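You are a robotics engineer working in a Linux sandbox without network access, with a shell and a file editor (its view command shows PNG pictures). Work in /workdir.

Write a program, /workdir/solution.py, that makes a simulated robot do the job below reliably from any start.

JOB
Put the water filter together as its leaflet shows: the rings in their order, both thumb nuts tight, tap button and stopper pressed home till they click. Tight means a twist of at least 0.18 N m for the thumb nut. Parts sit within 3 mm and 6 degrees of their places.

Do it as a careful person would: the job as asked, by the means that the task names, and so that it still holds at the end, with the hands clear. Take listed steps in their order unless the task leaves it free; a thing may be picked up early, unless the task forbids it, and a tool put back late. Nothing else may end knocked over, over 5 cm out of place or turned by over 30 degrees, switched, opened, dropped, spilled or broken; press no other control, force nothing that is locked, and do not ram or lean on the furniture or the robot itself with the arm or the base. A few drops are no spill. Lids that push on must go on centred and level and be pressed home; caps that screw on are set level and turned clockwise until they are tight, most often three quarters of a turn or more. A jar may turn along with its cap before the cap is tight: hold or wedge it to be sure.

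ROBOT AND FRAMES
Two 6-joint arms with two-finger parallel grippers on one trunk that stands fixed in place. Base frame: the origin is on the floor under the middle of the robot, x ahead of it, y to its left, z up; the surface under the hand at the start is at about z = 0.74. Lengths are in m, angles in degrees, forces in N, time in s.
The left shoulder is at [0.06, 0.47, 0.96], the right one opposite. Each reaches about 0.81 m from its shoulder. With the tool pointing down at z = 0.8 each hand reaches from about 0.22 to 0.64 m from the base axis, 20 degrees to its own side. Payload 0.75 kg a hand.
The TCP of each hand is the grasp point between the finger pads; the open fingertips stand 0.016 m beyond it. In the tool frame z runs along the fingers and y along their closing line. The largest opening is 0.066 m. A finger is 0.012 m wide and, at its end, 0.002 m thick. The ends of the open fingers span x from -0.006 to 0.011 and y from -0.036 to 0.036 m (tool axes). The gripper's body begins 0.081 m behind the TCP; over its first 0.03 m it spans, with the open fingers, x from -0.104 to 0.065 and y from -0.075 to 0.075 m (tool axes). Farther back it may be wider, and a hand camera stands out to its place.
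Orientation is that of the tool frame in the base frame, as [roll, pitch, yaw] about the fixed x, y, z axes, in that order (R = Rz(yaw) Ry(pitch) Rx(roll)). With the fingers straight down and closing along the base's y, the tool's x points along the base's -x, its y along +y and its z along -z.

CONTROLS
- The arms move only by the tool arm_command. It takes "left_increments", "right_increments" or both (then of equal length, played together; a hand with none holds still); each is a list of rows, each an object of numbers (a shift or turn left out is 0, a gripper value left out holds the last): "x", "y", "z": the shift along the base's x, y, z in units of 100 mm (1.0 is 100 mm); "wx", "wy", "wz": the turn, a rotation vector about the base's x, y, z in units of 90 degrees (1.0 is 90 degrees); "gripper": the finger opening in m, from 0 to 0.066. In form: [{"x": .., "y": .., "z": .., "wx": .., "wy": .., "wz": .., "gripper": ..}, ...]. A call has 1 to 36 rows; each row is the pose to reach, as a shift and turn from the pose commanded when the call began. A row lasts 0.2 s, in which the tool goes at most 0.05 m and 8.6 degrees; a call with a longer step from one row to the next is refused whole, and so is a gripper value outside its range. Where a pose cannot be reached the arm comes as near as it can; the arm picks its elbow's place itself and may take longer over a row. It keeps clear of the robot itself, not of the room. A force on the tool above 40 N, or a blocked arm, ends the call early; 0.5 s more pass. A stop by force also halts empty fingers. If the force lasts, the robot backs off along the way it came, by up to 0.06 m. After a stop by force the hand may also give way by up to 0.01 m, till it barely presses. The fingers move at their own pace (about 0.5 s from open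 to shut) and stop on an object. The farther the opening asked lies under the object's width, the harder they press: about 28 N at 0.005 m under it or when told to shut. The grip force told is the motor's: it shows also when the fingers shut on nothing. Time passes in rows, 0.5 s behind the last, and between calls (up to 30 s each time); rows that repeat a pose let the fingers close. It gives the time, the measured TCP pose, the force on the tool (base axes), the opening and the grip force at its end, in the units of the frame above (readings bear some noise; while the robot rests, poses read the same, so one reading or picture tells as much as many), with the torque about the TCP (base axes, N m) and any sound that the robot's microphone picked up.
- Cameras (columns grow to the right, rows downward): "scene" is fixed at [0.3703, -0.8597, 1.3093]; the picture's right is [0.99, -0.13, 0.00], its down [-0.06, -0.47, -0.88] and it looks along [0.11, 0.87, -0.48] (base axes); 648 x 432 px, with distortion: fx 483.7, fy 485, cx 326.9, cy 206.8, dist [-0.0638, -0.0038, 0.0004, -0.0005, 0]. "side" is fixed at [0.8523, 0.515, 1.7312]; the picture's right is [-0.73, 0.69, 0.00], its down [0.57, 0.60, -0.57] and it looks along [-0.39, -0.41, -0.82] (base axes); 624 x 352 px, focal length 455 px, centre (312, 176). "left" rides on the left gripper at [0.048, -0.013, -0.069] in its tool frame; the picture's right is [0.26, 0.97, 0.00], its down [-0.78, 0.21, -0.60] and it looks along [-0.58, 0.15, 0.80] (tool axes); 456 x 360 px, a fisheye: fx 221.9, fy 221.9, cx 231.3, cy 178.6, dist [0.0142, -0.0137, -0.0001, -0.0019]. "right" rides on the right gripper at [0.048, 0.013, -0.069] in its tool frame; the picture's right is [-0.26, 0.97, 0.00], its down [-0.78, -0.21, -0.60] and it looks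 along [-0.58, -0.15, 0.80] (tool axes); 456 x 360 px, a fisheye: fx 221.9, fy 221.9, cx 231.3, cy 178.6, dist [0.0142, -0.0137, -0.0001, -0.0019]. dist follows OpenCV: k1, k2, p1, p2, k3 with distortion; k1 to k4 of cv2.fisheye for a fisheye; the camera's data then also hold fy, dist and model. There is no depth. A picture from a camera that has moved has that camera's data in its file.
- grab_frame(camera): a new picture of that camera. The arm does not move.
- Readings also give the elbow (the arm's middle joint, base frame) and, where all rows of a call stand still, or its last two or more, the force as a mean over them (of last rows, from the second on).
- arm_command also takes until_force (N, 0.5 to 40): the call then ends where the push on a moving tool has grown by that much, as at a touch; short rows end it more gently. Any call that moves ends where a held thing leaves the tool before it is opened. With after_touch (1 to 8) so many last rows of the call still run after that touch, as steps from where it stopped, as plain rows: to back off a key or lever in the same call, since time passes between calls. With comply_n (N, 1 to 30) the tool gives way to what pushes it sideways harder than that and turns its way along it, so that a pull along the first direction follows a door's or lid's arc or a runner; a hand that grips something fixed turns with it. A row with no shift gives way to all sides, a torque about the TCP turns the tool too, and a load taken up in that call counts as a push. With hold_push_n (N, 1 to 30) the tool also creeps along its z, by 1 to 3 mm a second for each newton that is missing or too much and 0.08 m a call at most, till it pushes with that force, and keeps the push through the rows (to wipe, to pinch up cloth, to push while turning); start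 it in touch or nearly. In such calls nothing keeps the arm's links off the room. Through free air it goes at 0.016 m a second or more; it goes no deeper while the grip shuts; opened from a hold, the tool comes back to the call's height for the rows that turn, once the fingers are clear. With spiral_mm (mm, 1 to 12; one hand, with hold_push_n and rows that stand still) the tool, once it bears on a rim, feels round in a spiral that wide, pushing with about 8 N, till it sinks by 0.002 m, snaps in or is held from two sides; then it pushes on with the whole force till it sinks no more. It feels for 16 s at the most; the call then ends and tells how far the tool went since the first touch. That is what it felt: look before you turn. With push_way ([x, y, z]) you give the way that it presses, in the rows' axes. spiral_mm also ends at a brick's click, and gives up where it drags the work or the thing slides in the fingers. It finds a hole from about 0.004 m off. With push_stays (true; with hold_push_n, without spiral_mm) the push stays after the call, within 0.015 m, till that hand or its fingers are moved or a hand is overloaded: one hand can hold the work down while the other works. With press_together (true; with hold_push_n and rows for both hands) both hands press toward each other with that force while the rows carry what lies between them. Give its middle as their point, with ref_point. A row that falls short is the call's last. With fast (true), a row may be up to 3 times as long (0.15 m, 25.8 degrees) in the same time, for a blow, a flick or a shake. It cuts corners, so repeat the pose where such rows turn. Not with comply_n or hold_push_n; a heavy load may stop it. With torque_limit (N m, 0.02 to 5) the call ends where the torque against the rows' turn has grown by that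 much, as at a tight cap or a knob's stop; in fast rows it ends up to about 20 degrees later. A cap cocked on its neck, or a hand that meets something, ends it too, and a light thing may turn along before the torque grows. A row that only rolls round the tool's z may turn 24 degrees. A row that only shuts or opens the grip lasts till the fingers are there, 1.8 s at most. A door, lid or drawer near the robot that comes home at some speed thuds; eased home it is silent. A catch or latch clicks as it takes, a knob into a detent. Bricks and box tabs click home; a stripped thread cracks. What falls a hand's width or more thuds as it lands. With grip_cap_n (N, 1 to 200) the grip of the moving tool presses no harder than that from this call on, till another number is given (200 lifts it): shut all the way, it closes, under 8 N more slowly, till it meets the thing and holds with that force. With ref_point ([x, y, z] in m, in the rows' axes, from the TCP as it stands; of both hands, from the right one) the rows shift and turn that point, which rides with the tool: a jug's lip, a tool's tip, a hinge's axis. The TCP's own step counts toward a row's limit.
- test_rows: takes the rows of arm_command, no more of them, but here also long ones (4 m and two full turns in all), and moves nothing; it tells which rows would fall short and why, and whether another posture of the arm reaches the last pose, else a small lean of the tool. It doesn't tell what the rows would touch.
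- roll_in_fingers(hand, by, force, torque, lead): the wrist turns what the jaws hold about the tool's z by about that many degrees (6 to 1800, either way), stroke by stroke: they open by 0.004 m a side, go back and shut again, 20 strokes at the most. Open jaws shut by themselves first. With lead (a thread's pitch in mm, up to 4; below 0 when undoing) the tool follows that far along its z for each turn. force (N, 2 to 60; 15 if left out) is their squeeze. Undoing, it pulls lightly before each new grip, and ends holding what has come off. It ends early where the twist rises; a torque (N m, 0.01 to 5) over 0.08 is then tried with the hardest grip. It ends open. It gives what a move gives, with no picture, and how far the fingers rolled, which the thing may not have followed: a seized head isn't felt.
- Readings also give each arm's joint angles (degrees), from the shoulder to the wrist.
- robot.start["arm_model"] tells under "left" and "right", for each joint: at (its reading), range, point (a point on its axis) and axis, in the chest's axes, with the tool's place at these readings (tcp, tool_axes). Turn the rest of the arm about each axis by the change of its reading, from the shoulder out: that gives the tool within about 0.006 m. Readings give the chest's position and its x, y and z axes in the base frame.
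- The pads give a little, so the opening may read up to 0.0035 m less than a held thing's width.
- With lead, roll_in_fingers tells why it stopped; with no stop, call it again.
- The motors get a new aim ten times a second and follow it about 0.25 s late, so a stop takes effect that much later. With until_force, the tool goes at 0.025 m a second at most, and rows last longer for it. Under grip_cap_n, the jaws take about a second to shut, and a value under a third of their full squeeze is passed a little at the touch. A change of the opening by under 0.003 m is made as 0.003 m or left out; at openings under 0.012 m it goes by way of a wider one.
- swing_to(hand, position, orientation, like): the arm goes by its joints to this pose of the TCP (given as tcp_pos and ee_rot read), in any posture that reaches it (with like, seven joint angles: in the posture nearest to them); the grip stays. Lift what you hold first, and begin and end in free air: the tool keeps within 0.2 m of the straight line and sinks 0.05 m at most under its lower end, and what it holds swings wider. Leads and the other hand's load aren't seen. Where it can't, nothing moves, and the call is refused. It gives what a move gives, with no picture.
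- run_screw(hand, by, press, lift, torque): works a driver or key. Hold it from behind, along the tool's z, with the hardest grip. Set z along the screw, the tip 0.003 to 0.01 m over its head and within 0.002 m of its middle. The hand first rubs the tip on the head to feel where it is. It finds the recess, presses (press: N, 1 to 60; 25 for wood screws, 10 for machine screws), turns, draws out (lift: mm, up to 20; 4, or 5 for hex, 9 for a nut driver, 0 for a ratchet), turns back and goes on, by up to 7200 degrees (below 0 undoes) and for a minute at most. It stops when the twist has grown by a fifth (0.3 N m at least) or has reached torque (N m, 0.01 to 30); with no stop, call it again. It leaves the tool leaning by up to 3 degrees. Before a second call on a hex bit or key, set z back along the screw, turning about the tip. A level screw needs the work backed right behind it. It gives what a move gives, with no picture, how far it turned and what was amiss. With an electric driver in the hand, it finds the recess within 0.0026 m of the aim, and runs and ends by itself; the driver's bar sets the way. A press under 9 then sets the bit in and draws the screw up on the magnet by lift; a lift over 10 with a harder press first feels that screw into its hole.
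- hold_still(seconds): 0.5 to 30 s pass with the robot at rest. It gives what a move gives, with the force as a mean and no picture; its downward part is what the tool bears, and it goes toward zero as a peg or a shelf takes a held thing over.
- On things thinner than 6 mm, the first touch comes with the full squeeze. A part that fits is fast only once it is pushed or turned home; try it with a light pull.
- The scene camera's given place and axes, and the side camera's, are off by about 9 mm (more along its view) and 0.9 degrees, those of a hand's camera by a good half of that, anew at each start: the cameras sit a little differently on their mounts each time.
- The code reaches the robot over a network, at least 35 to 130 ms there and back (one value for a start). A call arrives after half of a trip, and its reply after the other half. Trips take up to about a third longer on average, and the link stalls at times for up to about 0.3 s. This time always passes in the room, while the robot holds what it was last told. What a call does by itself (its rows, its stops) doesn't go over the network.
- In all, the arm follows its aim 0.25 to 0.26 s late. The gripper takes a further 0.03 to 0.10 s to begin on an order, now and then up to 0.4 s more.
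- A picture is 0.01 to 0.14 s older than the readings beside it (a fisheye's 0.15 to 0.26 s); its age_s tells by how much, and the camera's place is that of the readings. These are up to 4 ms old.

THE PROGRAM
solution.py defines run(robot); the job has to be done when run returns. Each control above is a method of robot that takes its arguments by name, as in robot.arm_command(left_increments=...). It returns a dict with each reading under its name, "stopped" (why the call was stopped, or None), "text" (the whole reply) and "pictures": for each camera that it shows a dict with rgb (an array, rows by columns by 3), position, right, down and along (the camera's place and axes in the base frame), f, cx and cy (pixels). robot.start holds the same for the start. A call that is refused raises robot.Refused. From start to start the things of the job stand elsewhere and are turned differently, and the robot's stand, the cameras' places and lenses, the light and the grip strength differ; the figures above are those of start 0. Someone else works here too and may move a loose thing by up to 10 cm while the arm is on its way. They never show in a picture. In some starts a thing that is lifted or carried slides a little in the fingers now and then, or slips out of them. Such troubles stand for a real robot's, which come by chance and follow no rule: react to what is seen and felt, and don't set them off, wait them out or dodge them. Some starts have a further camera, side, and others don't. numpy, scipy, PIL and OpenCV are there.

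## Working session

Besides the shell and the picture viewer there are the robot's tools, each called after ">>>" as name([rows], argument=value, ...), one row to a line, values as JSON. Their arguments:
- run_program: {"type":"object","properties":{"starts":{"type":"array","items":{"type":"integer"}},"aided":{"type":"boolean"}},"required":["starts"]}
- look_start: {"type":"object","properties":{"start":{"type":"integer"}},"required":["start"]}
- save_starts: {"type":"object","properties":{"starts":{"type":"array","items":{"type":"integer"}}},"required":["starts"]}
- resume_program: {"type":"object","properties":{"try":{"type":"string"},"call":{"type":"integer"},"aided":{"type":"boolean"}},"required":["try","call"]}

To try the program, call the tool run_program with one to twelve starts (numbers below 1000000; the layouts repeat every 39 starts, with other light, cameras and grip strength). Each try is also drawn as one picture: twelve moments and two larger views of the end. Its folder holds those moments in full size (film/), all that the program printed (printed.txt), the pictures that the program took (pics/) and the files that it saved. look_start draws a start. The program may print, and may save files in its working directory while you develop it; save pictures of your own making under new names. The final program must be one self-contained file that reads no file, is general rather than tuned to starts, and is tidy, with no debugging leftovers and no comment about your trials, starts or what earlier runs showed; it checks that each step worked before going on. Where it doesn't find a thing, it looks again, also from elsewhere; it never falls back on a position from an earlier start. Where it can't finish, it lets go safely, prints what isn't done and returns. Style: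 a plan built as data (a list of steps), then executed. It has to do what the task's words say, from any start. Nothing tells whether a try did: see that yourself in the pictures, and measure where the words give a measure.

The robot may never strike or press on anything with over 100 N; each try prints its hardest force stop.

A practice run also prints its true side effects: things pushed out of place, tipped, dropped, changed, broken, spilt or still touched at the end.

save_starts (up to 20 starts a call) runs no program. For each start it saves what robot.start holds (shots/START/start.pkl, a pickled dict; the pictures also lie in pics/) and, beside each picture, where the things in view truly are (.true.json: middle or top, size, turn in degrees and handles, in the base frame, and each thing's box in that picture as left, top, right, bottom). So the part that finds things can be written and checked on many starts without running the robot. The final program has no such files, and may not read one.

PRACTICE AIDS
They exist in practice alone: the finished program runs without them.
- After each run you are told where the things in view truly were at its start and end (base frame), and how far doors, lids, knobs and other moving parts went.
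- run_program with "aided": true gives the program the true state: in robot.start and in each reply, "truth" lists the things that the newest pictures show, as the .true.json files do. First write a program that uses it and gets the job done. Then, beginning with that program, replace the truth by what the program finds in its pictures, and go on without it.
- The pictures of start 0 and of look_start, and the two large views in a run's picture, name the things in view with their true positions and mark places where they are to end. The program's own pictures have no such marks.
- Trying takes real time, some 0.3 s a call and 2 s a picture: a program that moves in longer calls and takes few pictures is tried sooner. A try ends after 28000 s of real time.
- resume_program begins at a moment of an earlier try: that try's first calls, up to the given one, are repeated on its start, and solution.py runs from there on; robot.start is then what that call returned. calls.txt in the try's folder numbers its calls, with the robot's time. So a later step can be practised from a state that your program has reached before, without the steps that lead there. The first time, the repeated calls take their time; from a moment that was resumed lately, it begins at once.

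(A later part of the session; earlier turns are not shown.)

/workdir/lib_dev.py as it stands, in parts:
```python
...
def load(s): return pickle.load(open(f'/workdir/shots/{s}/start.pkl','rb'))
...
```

```bash
cd /workdir; ls -d runs/045* runs/044* runs/043*; for d in runs/045*; do echo == $d; cut -c1-200 $d/out.txt | grep -v "^  *=\(close_in\|see_in\|lower\)" | tail -45; done; ls -t exp | head -20
```

```text
runs/043_start40
runs/043_start43
runs/043_start47
runs/043_start49
runs/043_start50
runs/043_start56
runs/043_start61
runs/043_start62
runs/043_start64
runs/043_start69
runs/043_start74
runs/043_start76
runs/044_start113
runs/044_start53
runs/044_start54
runs/044_start55
runs/044_start57
runs/044_start58
runs/044_start60
runs/044_start66
runs/044_start70
runs/044_start71
runs/044_start79
runs/044_start88
runs/045_start10
runs/045_start16
runs/045_start18
runs/045_start19
== runs/045_start10
STEP 4 100.0 -85.0 -0.39
STEP 8 103.0 -85.0 -0.3
STEP 12 108.0 -85.0 -0.28
STEP 16 111.0 -85.0 -0.27
STEP 20 115.0 -85.0 -0.23
STEP 24 119.0 -85.0 -0.23
STEP 28 124.0 -85.0 -0.12
STEP 32 127.0 -85.0 -0.16
STEP 36 131.0 -85.0 -0.16
STEP 40 136.0 -85.0 -0.13
STEP 44 140.0 -85.0 -0.14
STEP 48 144.0 -85.0 -0.17
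STEP 52 148.0 -85.0 -0.12
STEP 56 151.0 -85.0 -0.13
STEP 60 155.0 -85.0 -0.15
STEP 64 160.0 -85.0 -0.14
STEP 68 163.0 -85.0 -0.18
STEP 72 168.0 -85.0 -0.15
STEP 68 164.0 -85.0 0.11
STEP 64 160.0 -85.0 0.11
STEP 60 155.0 -85.0 0.14
STEP 56 152.0 -85.0 0.13
STEP 52 147.0 -85.0 0.1
STEP 48 143.0 -85.0 0.12
STEP 44 139.0 -85.0 0.13
STEP 40 135.0 -85.0 0.1
STEP 36 131.0 -85.0 0.11
STEP 32 127.0 -85.0 0.14
STEP 28 123.0 -85.0 0.13
STEP 24 119.0 -85.0 0.17
STEP 20 116.0 -85.0 0.22
STEP 16 112.0 -85.0 0.24
STEP 12 108.0 -85.0 0.29
STEP 8 104.0 -85.0 0.33
STEP 4 101.0 -85.0 0.35
STEP 0 98.0 -85.0 0.31
STEP -4 98.0 -85.0 0.31
STEP -8 98.0 -85.0 0.15
STEP -12 98.0 -85.0 0.19
STEP -16 98.0 -85.0 0.03
STEP -20 96.0 -85.0 0.35
find_base_again [757 1489s] 
  =measure_base  True [447.7  84.8] -174.0 a0.58 
recover [773 1535s] 
cpu 71.51
== runs/045_start16
STEP 12 -59.0 -93.0 -0.36
STEP 16 -54.0 -93.0 -0.39
STEP 20 -50.0 -93.0 -0.29
STEP 24 -46.0 -93.0 -0.29
STEP 28 -42.0 -93.0 -0.19
STEP 32 -37.0 -93.0 -0.19
STEP 36 -33.0 -93.0 -0.13
STEP 40 -29.0 -94.0 -0.17
STEP 44 -25.0 -94.0 -0.17
STEP 48 -21.0 -94.0 -0.16
STEP 52 -16.0 -94.0 -0.18
STEP 56 -12.0 -94.0 -0.17
STEP 60 -8.0 -94.0 -0.16
STEP 64 -4.0 -94.0 -0.17
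STEP 68 0.0 -94.0 -0.14
STEP 72 4.0 -94.0 -0.15
STEP 68 0.0 -94.0 0.18
STEP 64 -4.0 -94.0 0.16
STEP 60 -8.0 -94.0 0.16
STEP 56 -12.0 -94.0 0.2
STEP 52 -16.0 -94.0 0.19
STEP 48 -20.0 -94.0 0.19
STEP 44 -24.0 -94.0 0.16
STEP 40 -28.0 -94.0 0.18
STEP 36 -32.0 -94.0 0.18
STEP 32 -36.0 -94.0 0.19
STEP 28 -40.0 -94.0 0.16
STEP 24 -44.0 -94.0 0.15
STEP 20 -48.0 -94.0 0.27
STEP 16 -52.0 -94.0 0.26
STEP 12 -55.0 -94.0 0.34
STEP 8 -59.0 -95.0 0.38
STEP 4 -63.0 -95.0 0.39
STEP 0 -67.0 -95.0 0.42
STEP -4 -69.0 -96.0 0.7
STEP -8 -71.0 -99.0 0.78
STEP -12 -76.0 -103.0 0.36
STEP -16 -79.0 -107.0 0.63
STEP -20 -83.0 -111.0 0.61
find_base_again [742 1427s] 
  =measure_base  False [449.1  65.3] 171.3 a0.10 
  =measure_base  True [436.9  85.4] 158.3 a0.55 
  =measure_base  True [437.1  85.2] 158.3 a0.56 
recover [822 1615s] 
cpu 75.4
== runs/045_start18
STEP 12 -101.0 -96.0 -0.01
STEP 16 -101.0 -96.0 -0.34
STEP 20 -97.0 -96.0 -0.35
STEP 24 -93.0 -96.0 -0.37
STEP 28 -89.0 -96.0 -0.34
STEP 32 -85.0 -96.0 -0.29
STEP 36 -81.0 -96.0 -0.27
STEP 40 -78.0 -96.0 -0.19
STEP 44 -74.0 -96.0 -0.21
STEP 48 -70.0 -96.0 -0.17
STEP 52 -66.0 -96.0 -0.17
STEP 56 -62.0 -96.0 -0.15
STEP 60 -58.0 -96.0 -0.14
STEP 64 -54.0 -96.0 -0.17
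STEP 68 -50.0 -96.0 -0.22
STEP 72 -46.0 -96.0 -0.2
STEP 68 -50.0 -96.0 0.17
STEP 64 -54.0 -96.0 0.13
STEP 60 -58.0 -96.0 0.17
STEP 56 -62.0 -96.0 0.13
STEP 52 -66.0 -96.0 0.15
STEP 48 -69.0 -96.0 0.18
STEP 44 -74.0 -96.0 0.17
STEP 40 -77.0 -96.0 0.16
STEP 36 -81.0 -96.0 0.24
STEP 32 -85.0 -96.0 0.17
STEP 28 -89.0 -96.0 0.27
STEP 24 -93.0 -96.0 0.33
STEP 20 -97.0 -96.0 0.25
STEP 16 -100.0 -96.0 0.33
STEP 12 -101.0 -96.0 0.75
STEP 8 -102.0 -97.0 0.69
STEP 4 -103.0 -98.0 0.59
STEP 0 -104.0 -99.0 0.6
STEP -4 -105.0 -100.0 0.56
STEP -8 -106.0 -101.0 0.4
STEP -12 -108.0 -103.0 0.41
STEP -16 -108.0 -103.0 0.19
STEP -20 -108.0 -104.0 0.25
find_base_again [612 1141s] 
  =measure_base  False [ 475.2 -128.8] 173.3 a0.27 
  =measure_base  True [ 466.7 -123.3] 166.3 a0.53 
  =measure_base  True [ 466.9 -123.4] 166.3 a0.48 
recover [689 1322s] 
cpu 68.41
== runs/045_start19
STEP 4 171.0 -92.0 -0.11
STEP 8 172.0 -92.0 -0.37
STEP 12 176.0 -92.0 -0.43
STEP 16 180.0 -92.0 -0.37
STEP 20 -176.0 -92.0 -0.29
STEP 24 -172.0 -92.0 -0.16
STEP 28 -168.0 -92.0 -0.25
STEP 32 -164.0 -92.0 -0.18
STEP 36 -160.0 -92.0 -0.15
STEP 40 -156.0 -92.0 -0.13
STEP 44 -152.0 -92.0 -0.08
STEP 48 -148.0 -92.0 -0.15
STEP 52 -144.0 -92.0 -0.15
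STEP 56 -140.0 -92.0 -0.17
STEP 60 -136.0 -92.0 -0.14
STEP 64 -132.0 -92.0 -0.15
STEP 68 -129.0 -92.0 -0.13
STEP 72 -125.0 -92.0 -0.19
STEP 68 -128.0 -92.0 0.14
STEP 64 -132.0 -92.0 0.17
STEP 60 -136.0 -92.0 0.17
STEP 56 -140.0 -92.0 0.15
STEP 52 -144.0 -92.0 0.18
STEP 48 -148.0 -92.0 0.17
STEP 44 -152.0 -92.0 0.17
STEP 40 -156.0 -92.0 0.11
STEP 36 -160.0 -92.0 0.13
STEP 32 -164.0 -92.0 0.21
STEP 28 -168.0 -92.0 0.26
STEP 24 -172.0 -92.0 0.3
STEP 20 -176.0 -92.0 0.33
STEP 16 -180.0 -92.0 0.34
STEP 12 176.0 -92.0 0.39
STEP 8 172.0 -92.0 0.34
STEP 4 170.0 -92.0 0.81
STEP 0 167.0 -95.0 0.98
STEP -4 164.0 -99.0 0.87
STEP -8 161.0 -101.0 0.79
STEP -12 161.0 -102.0 0.8
STEP -16 160.0 -102.0 0.74
STEP -20 160.0 -102.0 0.69
find_base_again [645 1245s] 
  =measure_base  True [430.3  78.9] 167.5 a0.52 
recover [657 1279s] 
cpu 64.32
log.py
e42.py
e41.py
e40.py
e25.py
e24.py
e23.py
e22.py
e21.py
phys.py
e20.py
e19.py
e18.py
e17.py
e16.py
e15.py
e14.py
e13.py
e12.py
e11.py
```

```bash
cd /workdir; grep -l "stroke.*true\[" runs/*/out.txt | tr '\n' ' '
```

```text
runs/038_start2/out.txt runs/038_start20/out.txt runs/038_start3/out.txt runs/038_start9/out.txt runs/039_start0/out.txt runs/039_start20/out.txt runs/040_start12/out.txt runs/040_start13/out.txt runs/040_start2/out.txt runs/040_start24/out.txt runs/040_start26/out.txt runs/040_start28/out.txt runs/040_start29/out.txt runs/040_start3/out.txt runs/040_start5/out.txt runs/040_start6/out.txt runs/040_start7/out.txt runs/040_start9/out.txt runs/043_start40/out.txt runs/043_start43/out.txt runs/043_start47/out.txt runs/043_start50/out.txt runs/043_start56/out.txt runs/043_start61/out.txt runs/043_start62/out.txt runs/043_start64/out.txt runs/043_start69/out.txt runs/043_start76/out.txt runs/044_start113/out.txt runs/044_start53/out.txt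 runs/044_start54/out.txt runs/044_start55/out.txt runs/044_start57/out.txt runs/044_start58/out.txt runs/044_start60/out.txt runs/044_start66/out.txt runs/044_start70/out.txt runs/044_start71/out.txt runs/044_start79/out.txt runs/044_start88/out.txt runs/045_start10/out.txt runs/045_start16/out.txt runs/045_start18/out.txt runs/045_start19/out.txt 
```

```bash
cd /workdir; cat > z6.py <<'EOF'
import sys,glob,re,pickle,numpy as np
for d in sorted(sum((glob.glob(f'runs/{a}*') for a in sys.argv[1:]),[])):
    try: L=pickle.load(open(d+'/log.pkl','rb')); O=open(d+'/out.txt').read()
    except Exception: continue
    T=[(int(m[1]),m[2],m[3],m[4]) for m in re.finditer(r'tighten \[(\d+) .*\n\s+=plan_stroke (\w+)\s+(\d+)deg lean(\d+)',O)]
    ends=[t[0] for t in T[1:]]+[len(L)]
    for (c0,h,dg,lean),c1 in zip(T,ends):
        S=[]; last=None
        for i in range(c0,c1):
            n,k,r=L[i]
            if n=='grab_frame' and r.get('truth'):
                last=r['truth']; nuts=[o for o in last if o['name']=='thumb nut']
                if S and S[-1].get('after') is None and (i-S[-1]['i'])>1: S[-1]['after']=last
            if n=='arm_command' and 'torque_limit' in k:
                if S and S[-1]['i']==i-1: S[-1].update(i=i,r=r)
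                else: S.append(dict(i=i,before=last,r=r,p=np.array(L[i-2][2].get(h+'_tcp_pos',[0,0,0])),r0=L[i-2][2]))
        def nut(t,p):
            c=[o for o in t or [] if o['name']=='thumb nut' and 'centre' in o and o['centre'][2]>0.95]
            return min(c,key=lambda o:np.hypot(*(np.array(o['centre'])-p)[:2]))['yaw'] if c else np.nan
        def base(t): return next((o['yaw'] for o in t or [] if o['name']=='filter base'),np.nan)
        w=lambda a:(a+60)%360-60
        k=next((j for j,s in enumerate(S) if 'torque' in (s['r']['stopped'] or '')),None)
        if k is None: continue
        out=[]
        for s in S[max(k-1,0):k+6]:
            db=w(base(s['before'])-base(s.get('after'))); dn=w(nut(s['before'],s['p'])-nut(s.get('after'),s['p']))
            dt=w(s['r0'][h+'_ee_rot'][2]-s['r'][h+'_ee_rot'][2])
            out.append(f"{'T' if 'torque' in (s['r']['stopped'] or '') else '-'}{dt:.0f} n{dn-db:.0f}"+(f" B{db:.0f}" if abs(db)>1 else ''))
        print(d[5:8],d.split('start')[1],f'{h[0]}{dg}/{lean}',' | '.join(out),flush=True)
EOF
timeout 550 python z6.py 040 043 044
```

```text
040 12 r148/12 -144 n143 | T112 n87 | T33 n11
040 12 l148/24 -144 n139 | T98 n85 | T17 n9
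040 13 r240/0 -236 n224 | T217 n169 | T2 n0
040 13 l144/12 -140 n137 | T63 n58 | T20 n3
040 2 r116/48 -112 n92 | T32 n13 B-2 | T56 n23 B3 | T24 n12
040 2 l120/30 -116 n116 | T62 n54 | T27 n10
040 24 r240/0 -236 n223 | T188 n176 | T7 n1
040 24 r144/24 -140 n136 | T66 n59 | T26 n6
040 26 r228/6 -224 n226 | T211 n211 | T49 n18 | T7 n3
040 26 r128/30 -124 n128 | T13 n13 | T13 n13
040 28 r208/6 -204 n198 B2 | T75 n78 B-2 | T33 n10
040 28 r120/30 -116 n110 | T61 n59 | T2 n4
040 29 r140/18 -136 n135 | T67 n65 | T44 n22 | T2 n1
040 29 l124/42 -120 n121 | T75 n74 | T33 n26
040 3 r216/6 -212 n209 | T106 n101 | T44 n27 | T3 n5
040 3 l124/24 -119 n106 | T23 n23 | T11 n4
040 5 r108/48 -104 n101 | T69 n73 | T54 n48 | T20 n9
040 5 l68/48 -64 n63 | T32 n31 | T34 n10
040 6 r240/0 -236 n225 | T140 n127 | T6 n1
040 6 r236/6 -232 n225 | T200 n197 | T29 n8
040 7 r72/48 -67 n67 | T49 n50 | T39 n36
040 7 l84/48 -80 n83 | T54 n56 | T29 n31
040 9 l88/48 -84 n85 | T46 n44 | T44 n42 | T47 n18 B2 | T5 n4
040 9 l120/42 -116 n116 | T88 n80 | T15 n14
043 40 r120/30 -116 n108 | T96 n65 | T12 n8
043 40 l104/42 -100 n103 | T52 n49 | T25 n17
043 43 r136/30 -132 n135 | T88 n90 | T24 n24
043 43 r108/42 -104 n108 | T67 n58 | T50 n21 B6 | T12 n6
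043 47 r240/0 -236 n232 | T154 n134 | T21 n0
043 47 r136/24 -132 n134 | T91 n96 | T23 n22
043 50 r116/42 -112 n94 | T12 n11 | T6 n4
043 50 l116/42 -112 n114 | T112 n95 | T61 n35 | T18 n2
043 56 r240/6 -236 n226 | T171 n159 | T54 n15 | T7 n0
043 56 r128/30 -124 n121 | T111 n115 | T32 n16
043 61 r100/48 -96 n91 | T81 n73 | T54 n53 | T4 n5
043 61 r128/30 -124 n118 | T121 n126 | T40 n14
043 62 l128/36 -125 n117 | T122 n127 | T113 n71 B9 | T31 n4
043 62 l148/12 -144 n135 | T69 n59 | T40 n15
043 64 r128/24 -124 n119 | T110 n112 | T29 n12
043 64 l108/42 -104 n101 | T57 n54 | T19 n19
043 69 r104/48 -100 n101 | T36 n31 | -99 n55 B4 | T7 n0 | T8 n0
043 69 l96/48 -92 n90 | T62 n61 | T46 n29 | T5 n3
043 76 r240/0 -236 n231 | T222 n203 | T1 n1
043 76 r240/0 -235 n179 | T2 n0 | T1 n0
044 113 r160/18 -156 n154 | T38 n38 | T53 n16 | T7 n3
044 113 l156/24 -152 n146 | T133 n115 | T22 n21
044 53 r160/18 -156 n154 | T27 n28 | T86 n15 B2 | T2 n0
044 53 r120/36 -116 n112 | T54 n49 | T2 n4
044 54 r240/0 -236 n234 | T158 n131 | T24 n0
044 54 r128/30 -124 n123 | T31 n16 | T3 n1
044 55 l152/18 -147 n139 | T62 n46 | T18 n3
044 55 l240/0 -236 n237 | T132 n135 | T7 n0
044 57 r240/0 -236 n228 | T142 n128 | T13 n7
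044 57 r152/18 -148 n143 | T70 n46 | T33 n8
044 58 l148/18 -144 n134 | T138 n128 | T11 n9
044 58 l240/0 -236 n230 | T142 n123 | T7 n3
044 60 r132/30 -128 n133 | T106 n110 | T19 n11
044 60 l120/36 -117 n117 | T81 n71 | T9 n9
044 66 l148/18 -143 n139 | T104 n88 | T20 n8
044 66 l240/0 -236 n239 | T118 n111 | T3 n0
044 70 r112/42 -108 n109 | T66 n68 | T54 n53 | T4 n5
044 70 l92/48 -89 n90 | T89 n88 | T44 n36 B3 | T33 n5
044 71 l116/42 -112 n95 | T42 n15 | T40 n38
044 71 l144/24 -140 n135 | T70 n63 | T31 n5
044 79 r120/30 -116 n114 | T51 n51 | T24 n20
044 79 l104/42 -100 n101 | T101 n103 | -101 n96 | -101 n97 | -100 n99 | -100 n102 | -100 n101
044 88 l128/24 -124 n121 | T16 n15 | T12 n8
044 88 l240/0 T2 n0 | T1 n1
```

```bash
cd /workdir; cat > z7.py <<'EOF'
import sys,glob,re,pickle,numpy as np
rows=[]
for d in sorted(sum((glob.glob(f'runs/{a}*') for a in sys.argv[1:]),[])):
    try: L=pickle.load(open(d+'/log.pkl','rb')); O=open(d+'/out.txt').read()
    except Exception: continue
    T=[(int(m[1]),m[2],m[3],m[4]) for m in re.finditer(r'tighten \[(\d+) .*\n\s+=plan_stroke (\w+)\s+(\d+)deg lean(\d+)',O)]
    ends=[t[0] for t in T[1:]]+[len(L)]
    for (c0,h,dg,lean),c1 in zip(T,ends):
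        idx=[i for i in range(c0,c1) if 'torque_limit' in L[i][1]]
        if not idx: continue
        p=np.array(L[idx[0]][2][h+'_tcp_pos']); tot=0; prev=None; seq=[]; z=[]; st=''; first=None
        for i in range(c0,min(c1,idx[-1]+12)):
            n,k,r=L[i]
            if n=='arm_command' and 'torque_limit' in k:
                st='T' if 'torque' in (r['stopped'] or '') else '-'; p=np.array(r[h+'_tcp_pos']); M=r[h+'_moment'][2]
            if n=='grab_frame' and r.get('truth'):
                t=r['truth']; c=[o for o in t if o['name']=='thumb nut' and 'centre' in o and o['centre'][2]>0.95 and np.hypot(*(np.array(o['centre'])-p)[:2])<0.04]
                b=[o['yaw'] for o in t if o['name']=='filter base']
                if c and b:
                    y=b[0]-c[0]['yaw']
                    if prev is not None: tot+=(y-prev+60)%360-60
                    prev=y; z.append(c[0]['centre'][2])
                    if st: seq.append((st,tot)); st=''
        k=next((j for j,s in enumerate(seq) if s[0]=='T'),len(seq))
        if z: rows.append((tot,f"{d[5:8]} {d.split('start')[1]:>3} {h[0]}{dg}/{lean} z{z[0]}->{z[-1]} total {tot:.0f}: "+' '.join(f'{s}{t:.0f}' for s,t in seq[max(k-1,0):k+6])))
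for t,s in sorted(rows): print(s)
EOF
timeout 570 python z7.py 040 043 044 045
```

```text
044  88 l240/0 z0.964->0.964 total 1: T0 T1
045  10 l240/0 z0.964->0.964 total 1: T2 T1
045  16 l136/24 z0.964->0.964 total 1: T1 T1
040  28 r208/6 z0.965->0.964 total 286: -198 T276 T286
040  28 r200/6 z0.971->0.97 total 382: -382
040  28 r200/6 z0.97->0.967 total 756: -756
040  28 r200/6 z0.967->0.965 total 811: -811
044  88 l240/0 z0.971->0.964 total 2117: -2117
045  19 l240/0 z0.971->0.964 total 2157: -2114 T2152 T2157
045  16 l240/0 z0.971->0.964 total 2158: -2057 T2158 T2158
045  16 l160/24 z0.971->0.964 total 2159: -2037 T2160 -2159
045  18 r160/18 z0.971->0.964 total 2160: -2045 T2159 T2160
045  19 l148/18 z0.971->0.964 total 2161: -2138 T2161 T2161
045  10 l240/0 z0.971->0.964 total 2173: -2110 T2173
045  10 l128/24 z0.971->0.964 total 2174: -2095 T2173 T2174
045  18 r240/0 z0.971->0.964 total 2175: -2104 T2175 T2175
040   6 r240/0 z0.971->0.964 total 2219: -2091 T2218 T2219
044  66 l240/0 z0.971->0.964 total 2223: -2112 T2223 T2223
043  40 l104/42 z0.971->0.964 total 2232: -2166 T2215 T2232
044  58 l148/18 z0.971->0.964 total 2232: -2095 T2223 T2232
044  66 l148/18 z0.971->0.964 total 2232: -2136 T2224 T2232
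040   6 r236/6 z0.971->0.964 total 2233: -2028 T2225 T2233
043  61 r128/30 z0.971->0.964 total 2234: -2094 T2220 T2234
043  64 r128/24 z0.971->0.964 total 2234: -2110 T2222 T2234
044  55 l240/0 z0.971->0.964 total 2234: -2099 T2234 T2234
044  60 l120/36 z0.971->0.964 total 2234: -2154 T2225 T2234
044  54 r128/30 z0.971->0.964 total 2235: -2218 T2234 T2235
044  58 l240/0 z0.971->0.964 total 2235: -2109 T2232 T2235
040  12 r148/12 z0.971->0.964 total 2236: -2138 T2225 T2236
043  50 r116/42 z0.971->0.964 total 2236: -2221 T2232 T2236
040   3 l124/24 z0.971->0.964 total 2237: -2210 T2233 T2237
040   3 r216/6 z0.971->0.964 total 2237: -2104 T2205 T2232 T2237
040  13 l144/12 z0.971->0.964 total 2237: -2176 T2234 T2237
040  28 r120/30 z0.971->0.964 total 2237: -2174 T2233 T2237
043  62 l148/12 z0.971->0.964 total 2237: -2163 T2222 T2237
044  54 r240/0 z0.971->0.964 total 2237: -2106 T2237 T2237
044  60 r132/30 z0.971->0.964 total 2237: -2116 T2226 T2237
044 113 l156/24 z0.971->0.964 total 2237: -2101 T2216 T2237
040   7 l84/48 z0.971->0.964 total 2239: -2152 T2208 T2239
040  12 l148/24 z0.971->0.964 total 2239: -2145 T2230 T2239
043  64 l108/42 z0.971->0.964 total 2239: -2166 T2220 T2239
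043  76 r240/0 z0.971->0.964 total 2239: -2035 T2238 T2239
044  53 r120/36 z0.971->0.964 total 2239: -2186 T2235 T2239
044  57 r240/0 z0.971->0.964 total 2239: -2104 T2232 T2239
040  24 r144/24 z0.971->0.964 total 2240: -2175 T2234 T2240
043  47 r240/0 z0.971->0.964 total 2240: -2106 T2240 T2240
040  24 r240/0 z0.971->0.964 total 2241: -2064 T2240 T2241
043  40 r120/30 z0.971->0.964 total 2241: -2168 T2233 T2241
044  88 l128/24 z0.971->0.964 total 2241: -2218 T2233 T2241
040   2 l120/30 z0.971->0.964 total 2242: -2178 T2232 T2242
040  26 r228/6 z0.971->0.964 total 2242: -2010 T2221 T2239 T2242
043  56 r128/30 z0.971->0.964 total 2242: -2111 T2226 T2242
043  76 r240/0 z0.971->0.964 total 2242: -2242 T2242 T2242
040   7 r72/48 z0.971->0.964 total 2244: -2158 T2208 T2244
044  71 l144/24 z0.971->0.964 total 2244: -2176 T2239 T2244
040   9 l120/42 z0.971->0.964 total 2245: -2151 T2231 T2245
043  43 r136/30 z0.971->0.964 total 2245: -2131 T2221 T2245
043  56 r240/6 z0.971->0.964 total 2245: -2071 T2230 T2245 T2245
044  55 l152/18 z0.971->0.964 total 2245: -2196 T2242 T2245
044  57 r152/18 z0.971->0.964 total 2245: -2191 T2237 T2245
044 113 r160/18 z0.971->0.964 total 2246: -2189 T2227 T2243 T2246
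040   5 l68/48 z0.971->0.964 total 2247: -2206 T2237 T2247
040  26 r128/30 z0.971->0.964 total 2247: -2221 T2234 T2247
043  47 r136/24 z0.971->0.964 total 2249: -2131 T2227 T2249
044  53 r160/18 z0.971->0.964 total 2250: -2207 T2235 T2250 T2250
040  29 l124/42 z0.971->0.964 total 2251: -2151 T2225 T2251
043  43 r108/42 z0.971->0.964 total 2252: -2167 T2225 T2246 T2252
044  79 l104/42 z0.971->0.964 total 2252: -984 T1087 -1183 -1280 -1379 -1481 -1582
044  79 r120/30 z0.971->0.964 total 2253: -2182 T2233 T2253
040  13 r240/0 z0.971->0.964 total 2254: -2085 T2254 T2254
040  29 r140/18 z0.971->0.964 total 2256: -2168 T2233 T2255 T2256
043  69 l96/48 z0.971->0.964 total 2256: -2163 T2224 T2253 T2256
040   5 r108/48 z0.971->0.964 total 2257: -2127 T2200 T2248 T2257
043  50 l116/42 z0.971->0.964 total 2257: -2125 T2220 T2255 T2257
044  70 l92/48 z0.971->0.964 total 2258: -2129 T2217 T2253 T2258
040   2 r116/48 z0.971->0.964 total 2271: -2223 T2236 T2259 T2271
044  71 l116/42 z0.971->0.964 total 2273: -2220 T2235 T2273
044  70 r112/42 z0.971->0.964 total 2275: -2149 T2217 T2270 T2275
043  61 r100/48 z0.971->0.964 total 2284: -2153 T2226 T2279 T2284
043  69 r104/48 z0.971->0.964 total 2289: -2203 T2234 -2289 T2289 T2289
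040   9 l88/48 z0.971->0.964 total 2294: -2186 T2230 T2272 T2290 T2294
043  62 l128/36 z0.971->0.964 total 2294: -2092 T2219 T2290 T2294
```

```bash
cd /workdir; ls; wc -l src/*.py; diff -r src src_049 && echo same
```

```text
__pycache__
an1.py
cal1.py
cal2.out
cal2.pkl
cal2.py
cal3.py
cal4.py
cal5.py
cals.json
col1.py
coll.py
cols_040.pkl
cols_043.pkl
cols_044.pkl
cols_046.pkl
dev.py
dev_fit.py
dry.py
dry2.py
dry_a.out
dry_b.out
e1.py
e2.py
e3.py
ed.py
exp
final_049.py
fing.pkl
fing1.py
fing2.py
fing3.pkl
fing3.py
fing4.py
fing5.py
fing6.py
fr1.py
fr2.py
g1.py
g2.py
layouts.pkl
lib_dev.py
mk.sh
n1.pkl
n2.pkl
par.sh
pics
q1.py
q10.py
q11.py
q12.py
q13.py
q2.py
q3.py
q4.py
q5.py
q6.py
q7.py
q8.py
q9.py
rooms
runs
shots
shp1.pkl
shp1.py
shp2.py
shp3.py
sol_040.py
solution.py
src
src_040
src_043
src_044
src_046
src_047
src_048
src_049
src_pre_wrap
start0
stiff1.py
stiff2.py
stiff3.py
summ.py
sv1.py
t1.py
t10.py
t11.py
t12.py
t13.py
t2.py
t3.py
t4.py
t5.py
t6.py
t7.py
t8.py
t9.py
u1.py
u10.py
u11.py
u12.py
u13.py
u14.py
u2.py
u3.py
u4.py
u5.py
u6.py
u7.py
u8.py
u9.py
v
w1.py
w2.py
w3.py
w4.py
w5.py
w6.py
x1.py
x2.py
x3.py
x4.py
x5.py
x6.py
x7.py
y1.py
y2.py
y3.py
y4.py
y5.py
y6.py
y7.py
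y8.py
y9.py
z1.py
z2.py
z3.py
z4.py
z5.py
z6.py
z7.py
   118 src/a_geom.py
    91 src/b_kinematics.py
   138 src/c_camera.py
   104 src/d_shapes.py
   218 src/e_fitting.py
   188 src/f_arm.py
   159 src/g_room.py
   214 src/h_grasps.py
   285 src/i_survey.py
    47 src/j_plan.py
   207 src/k_looking.py
   453 src/l_handling.py
  2222 total
same
```

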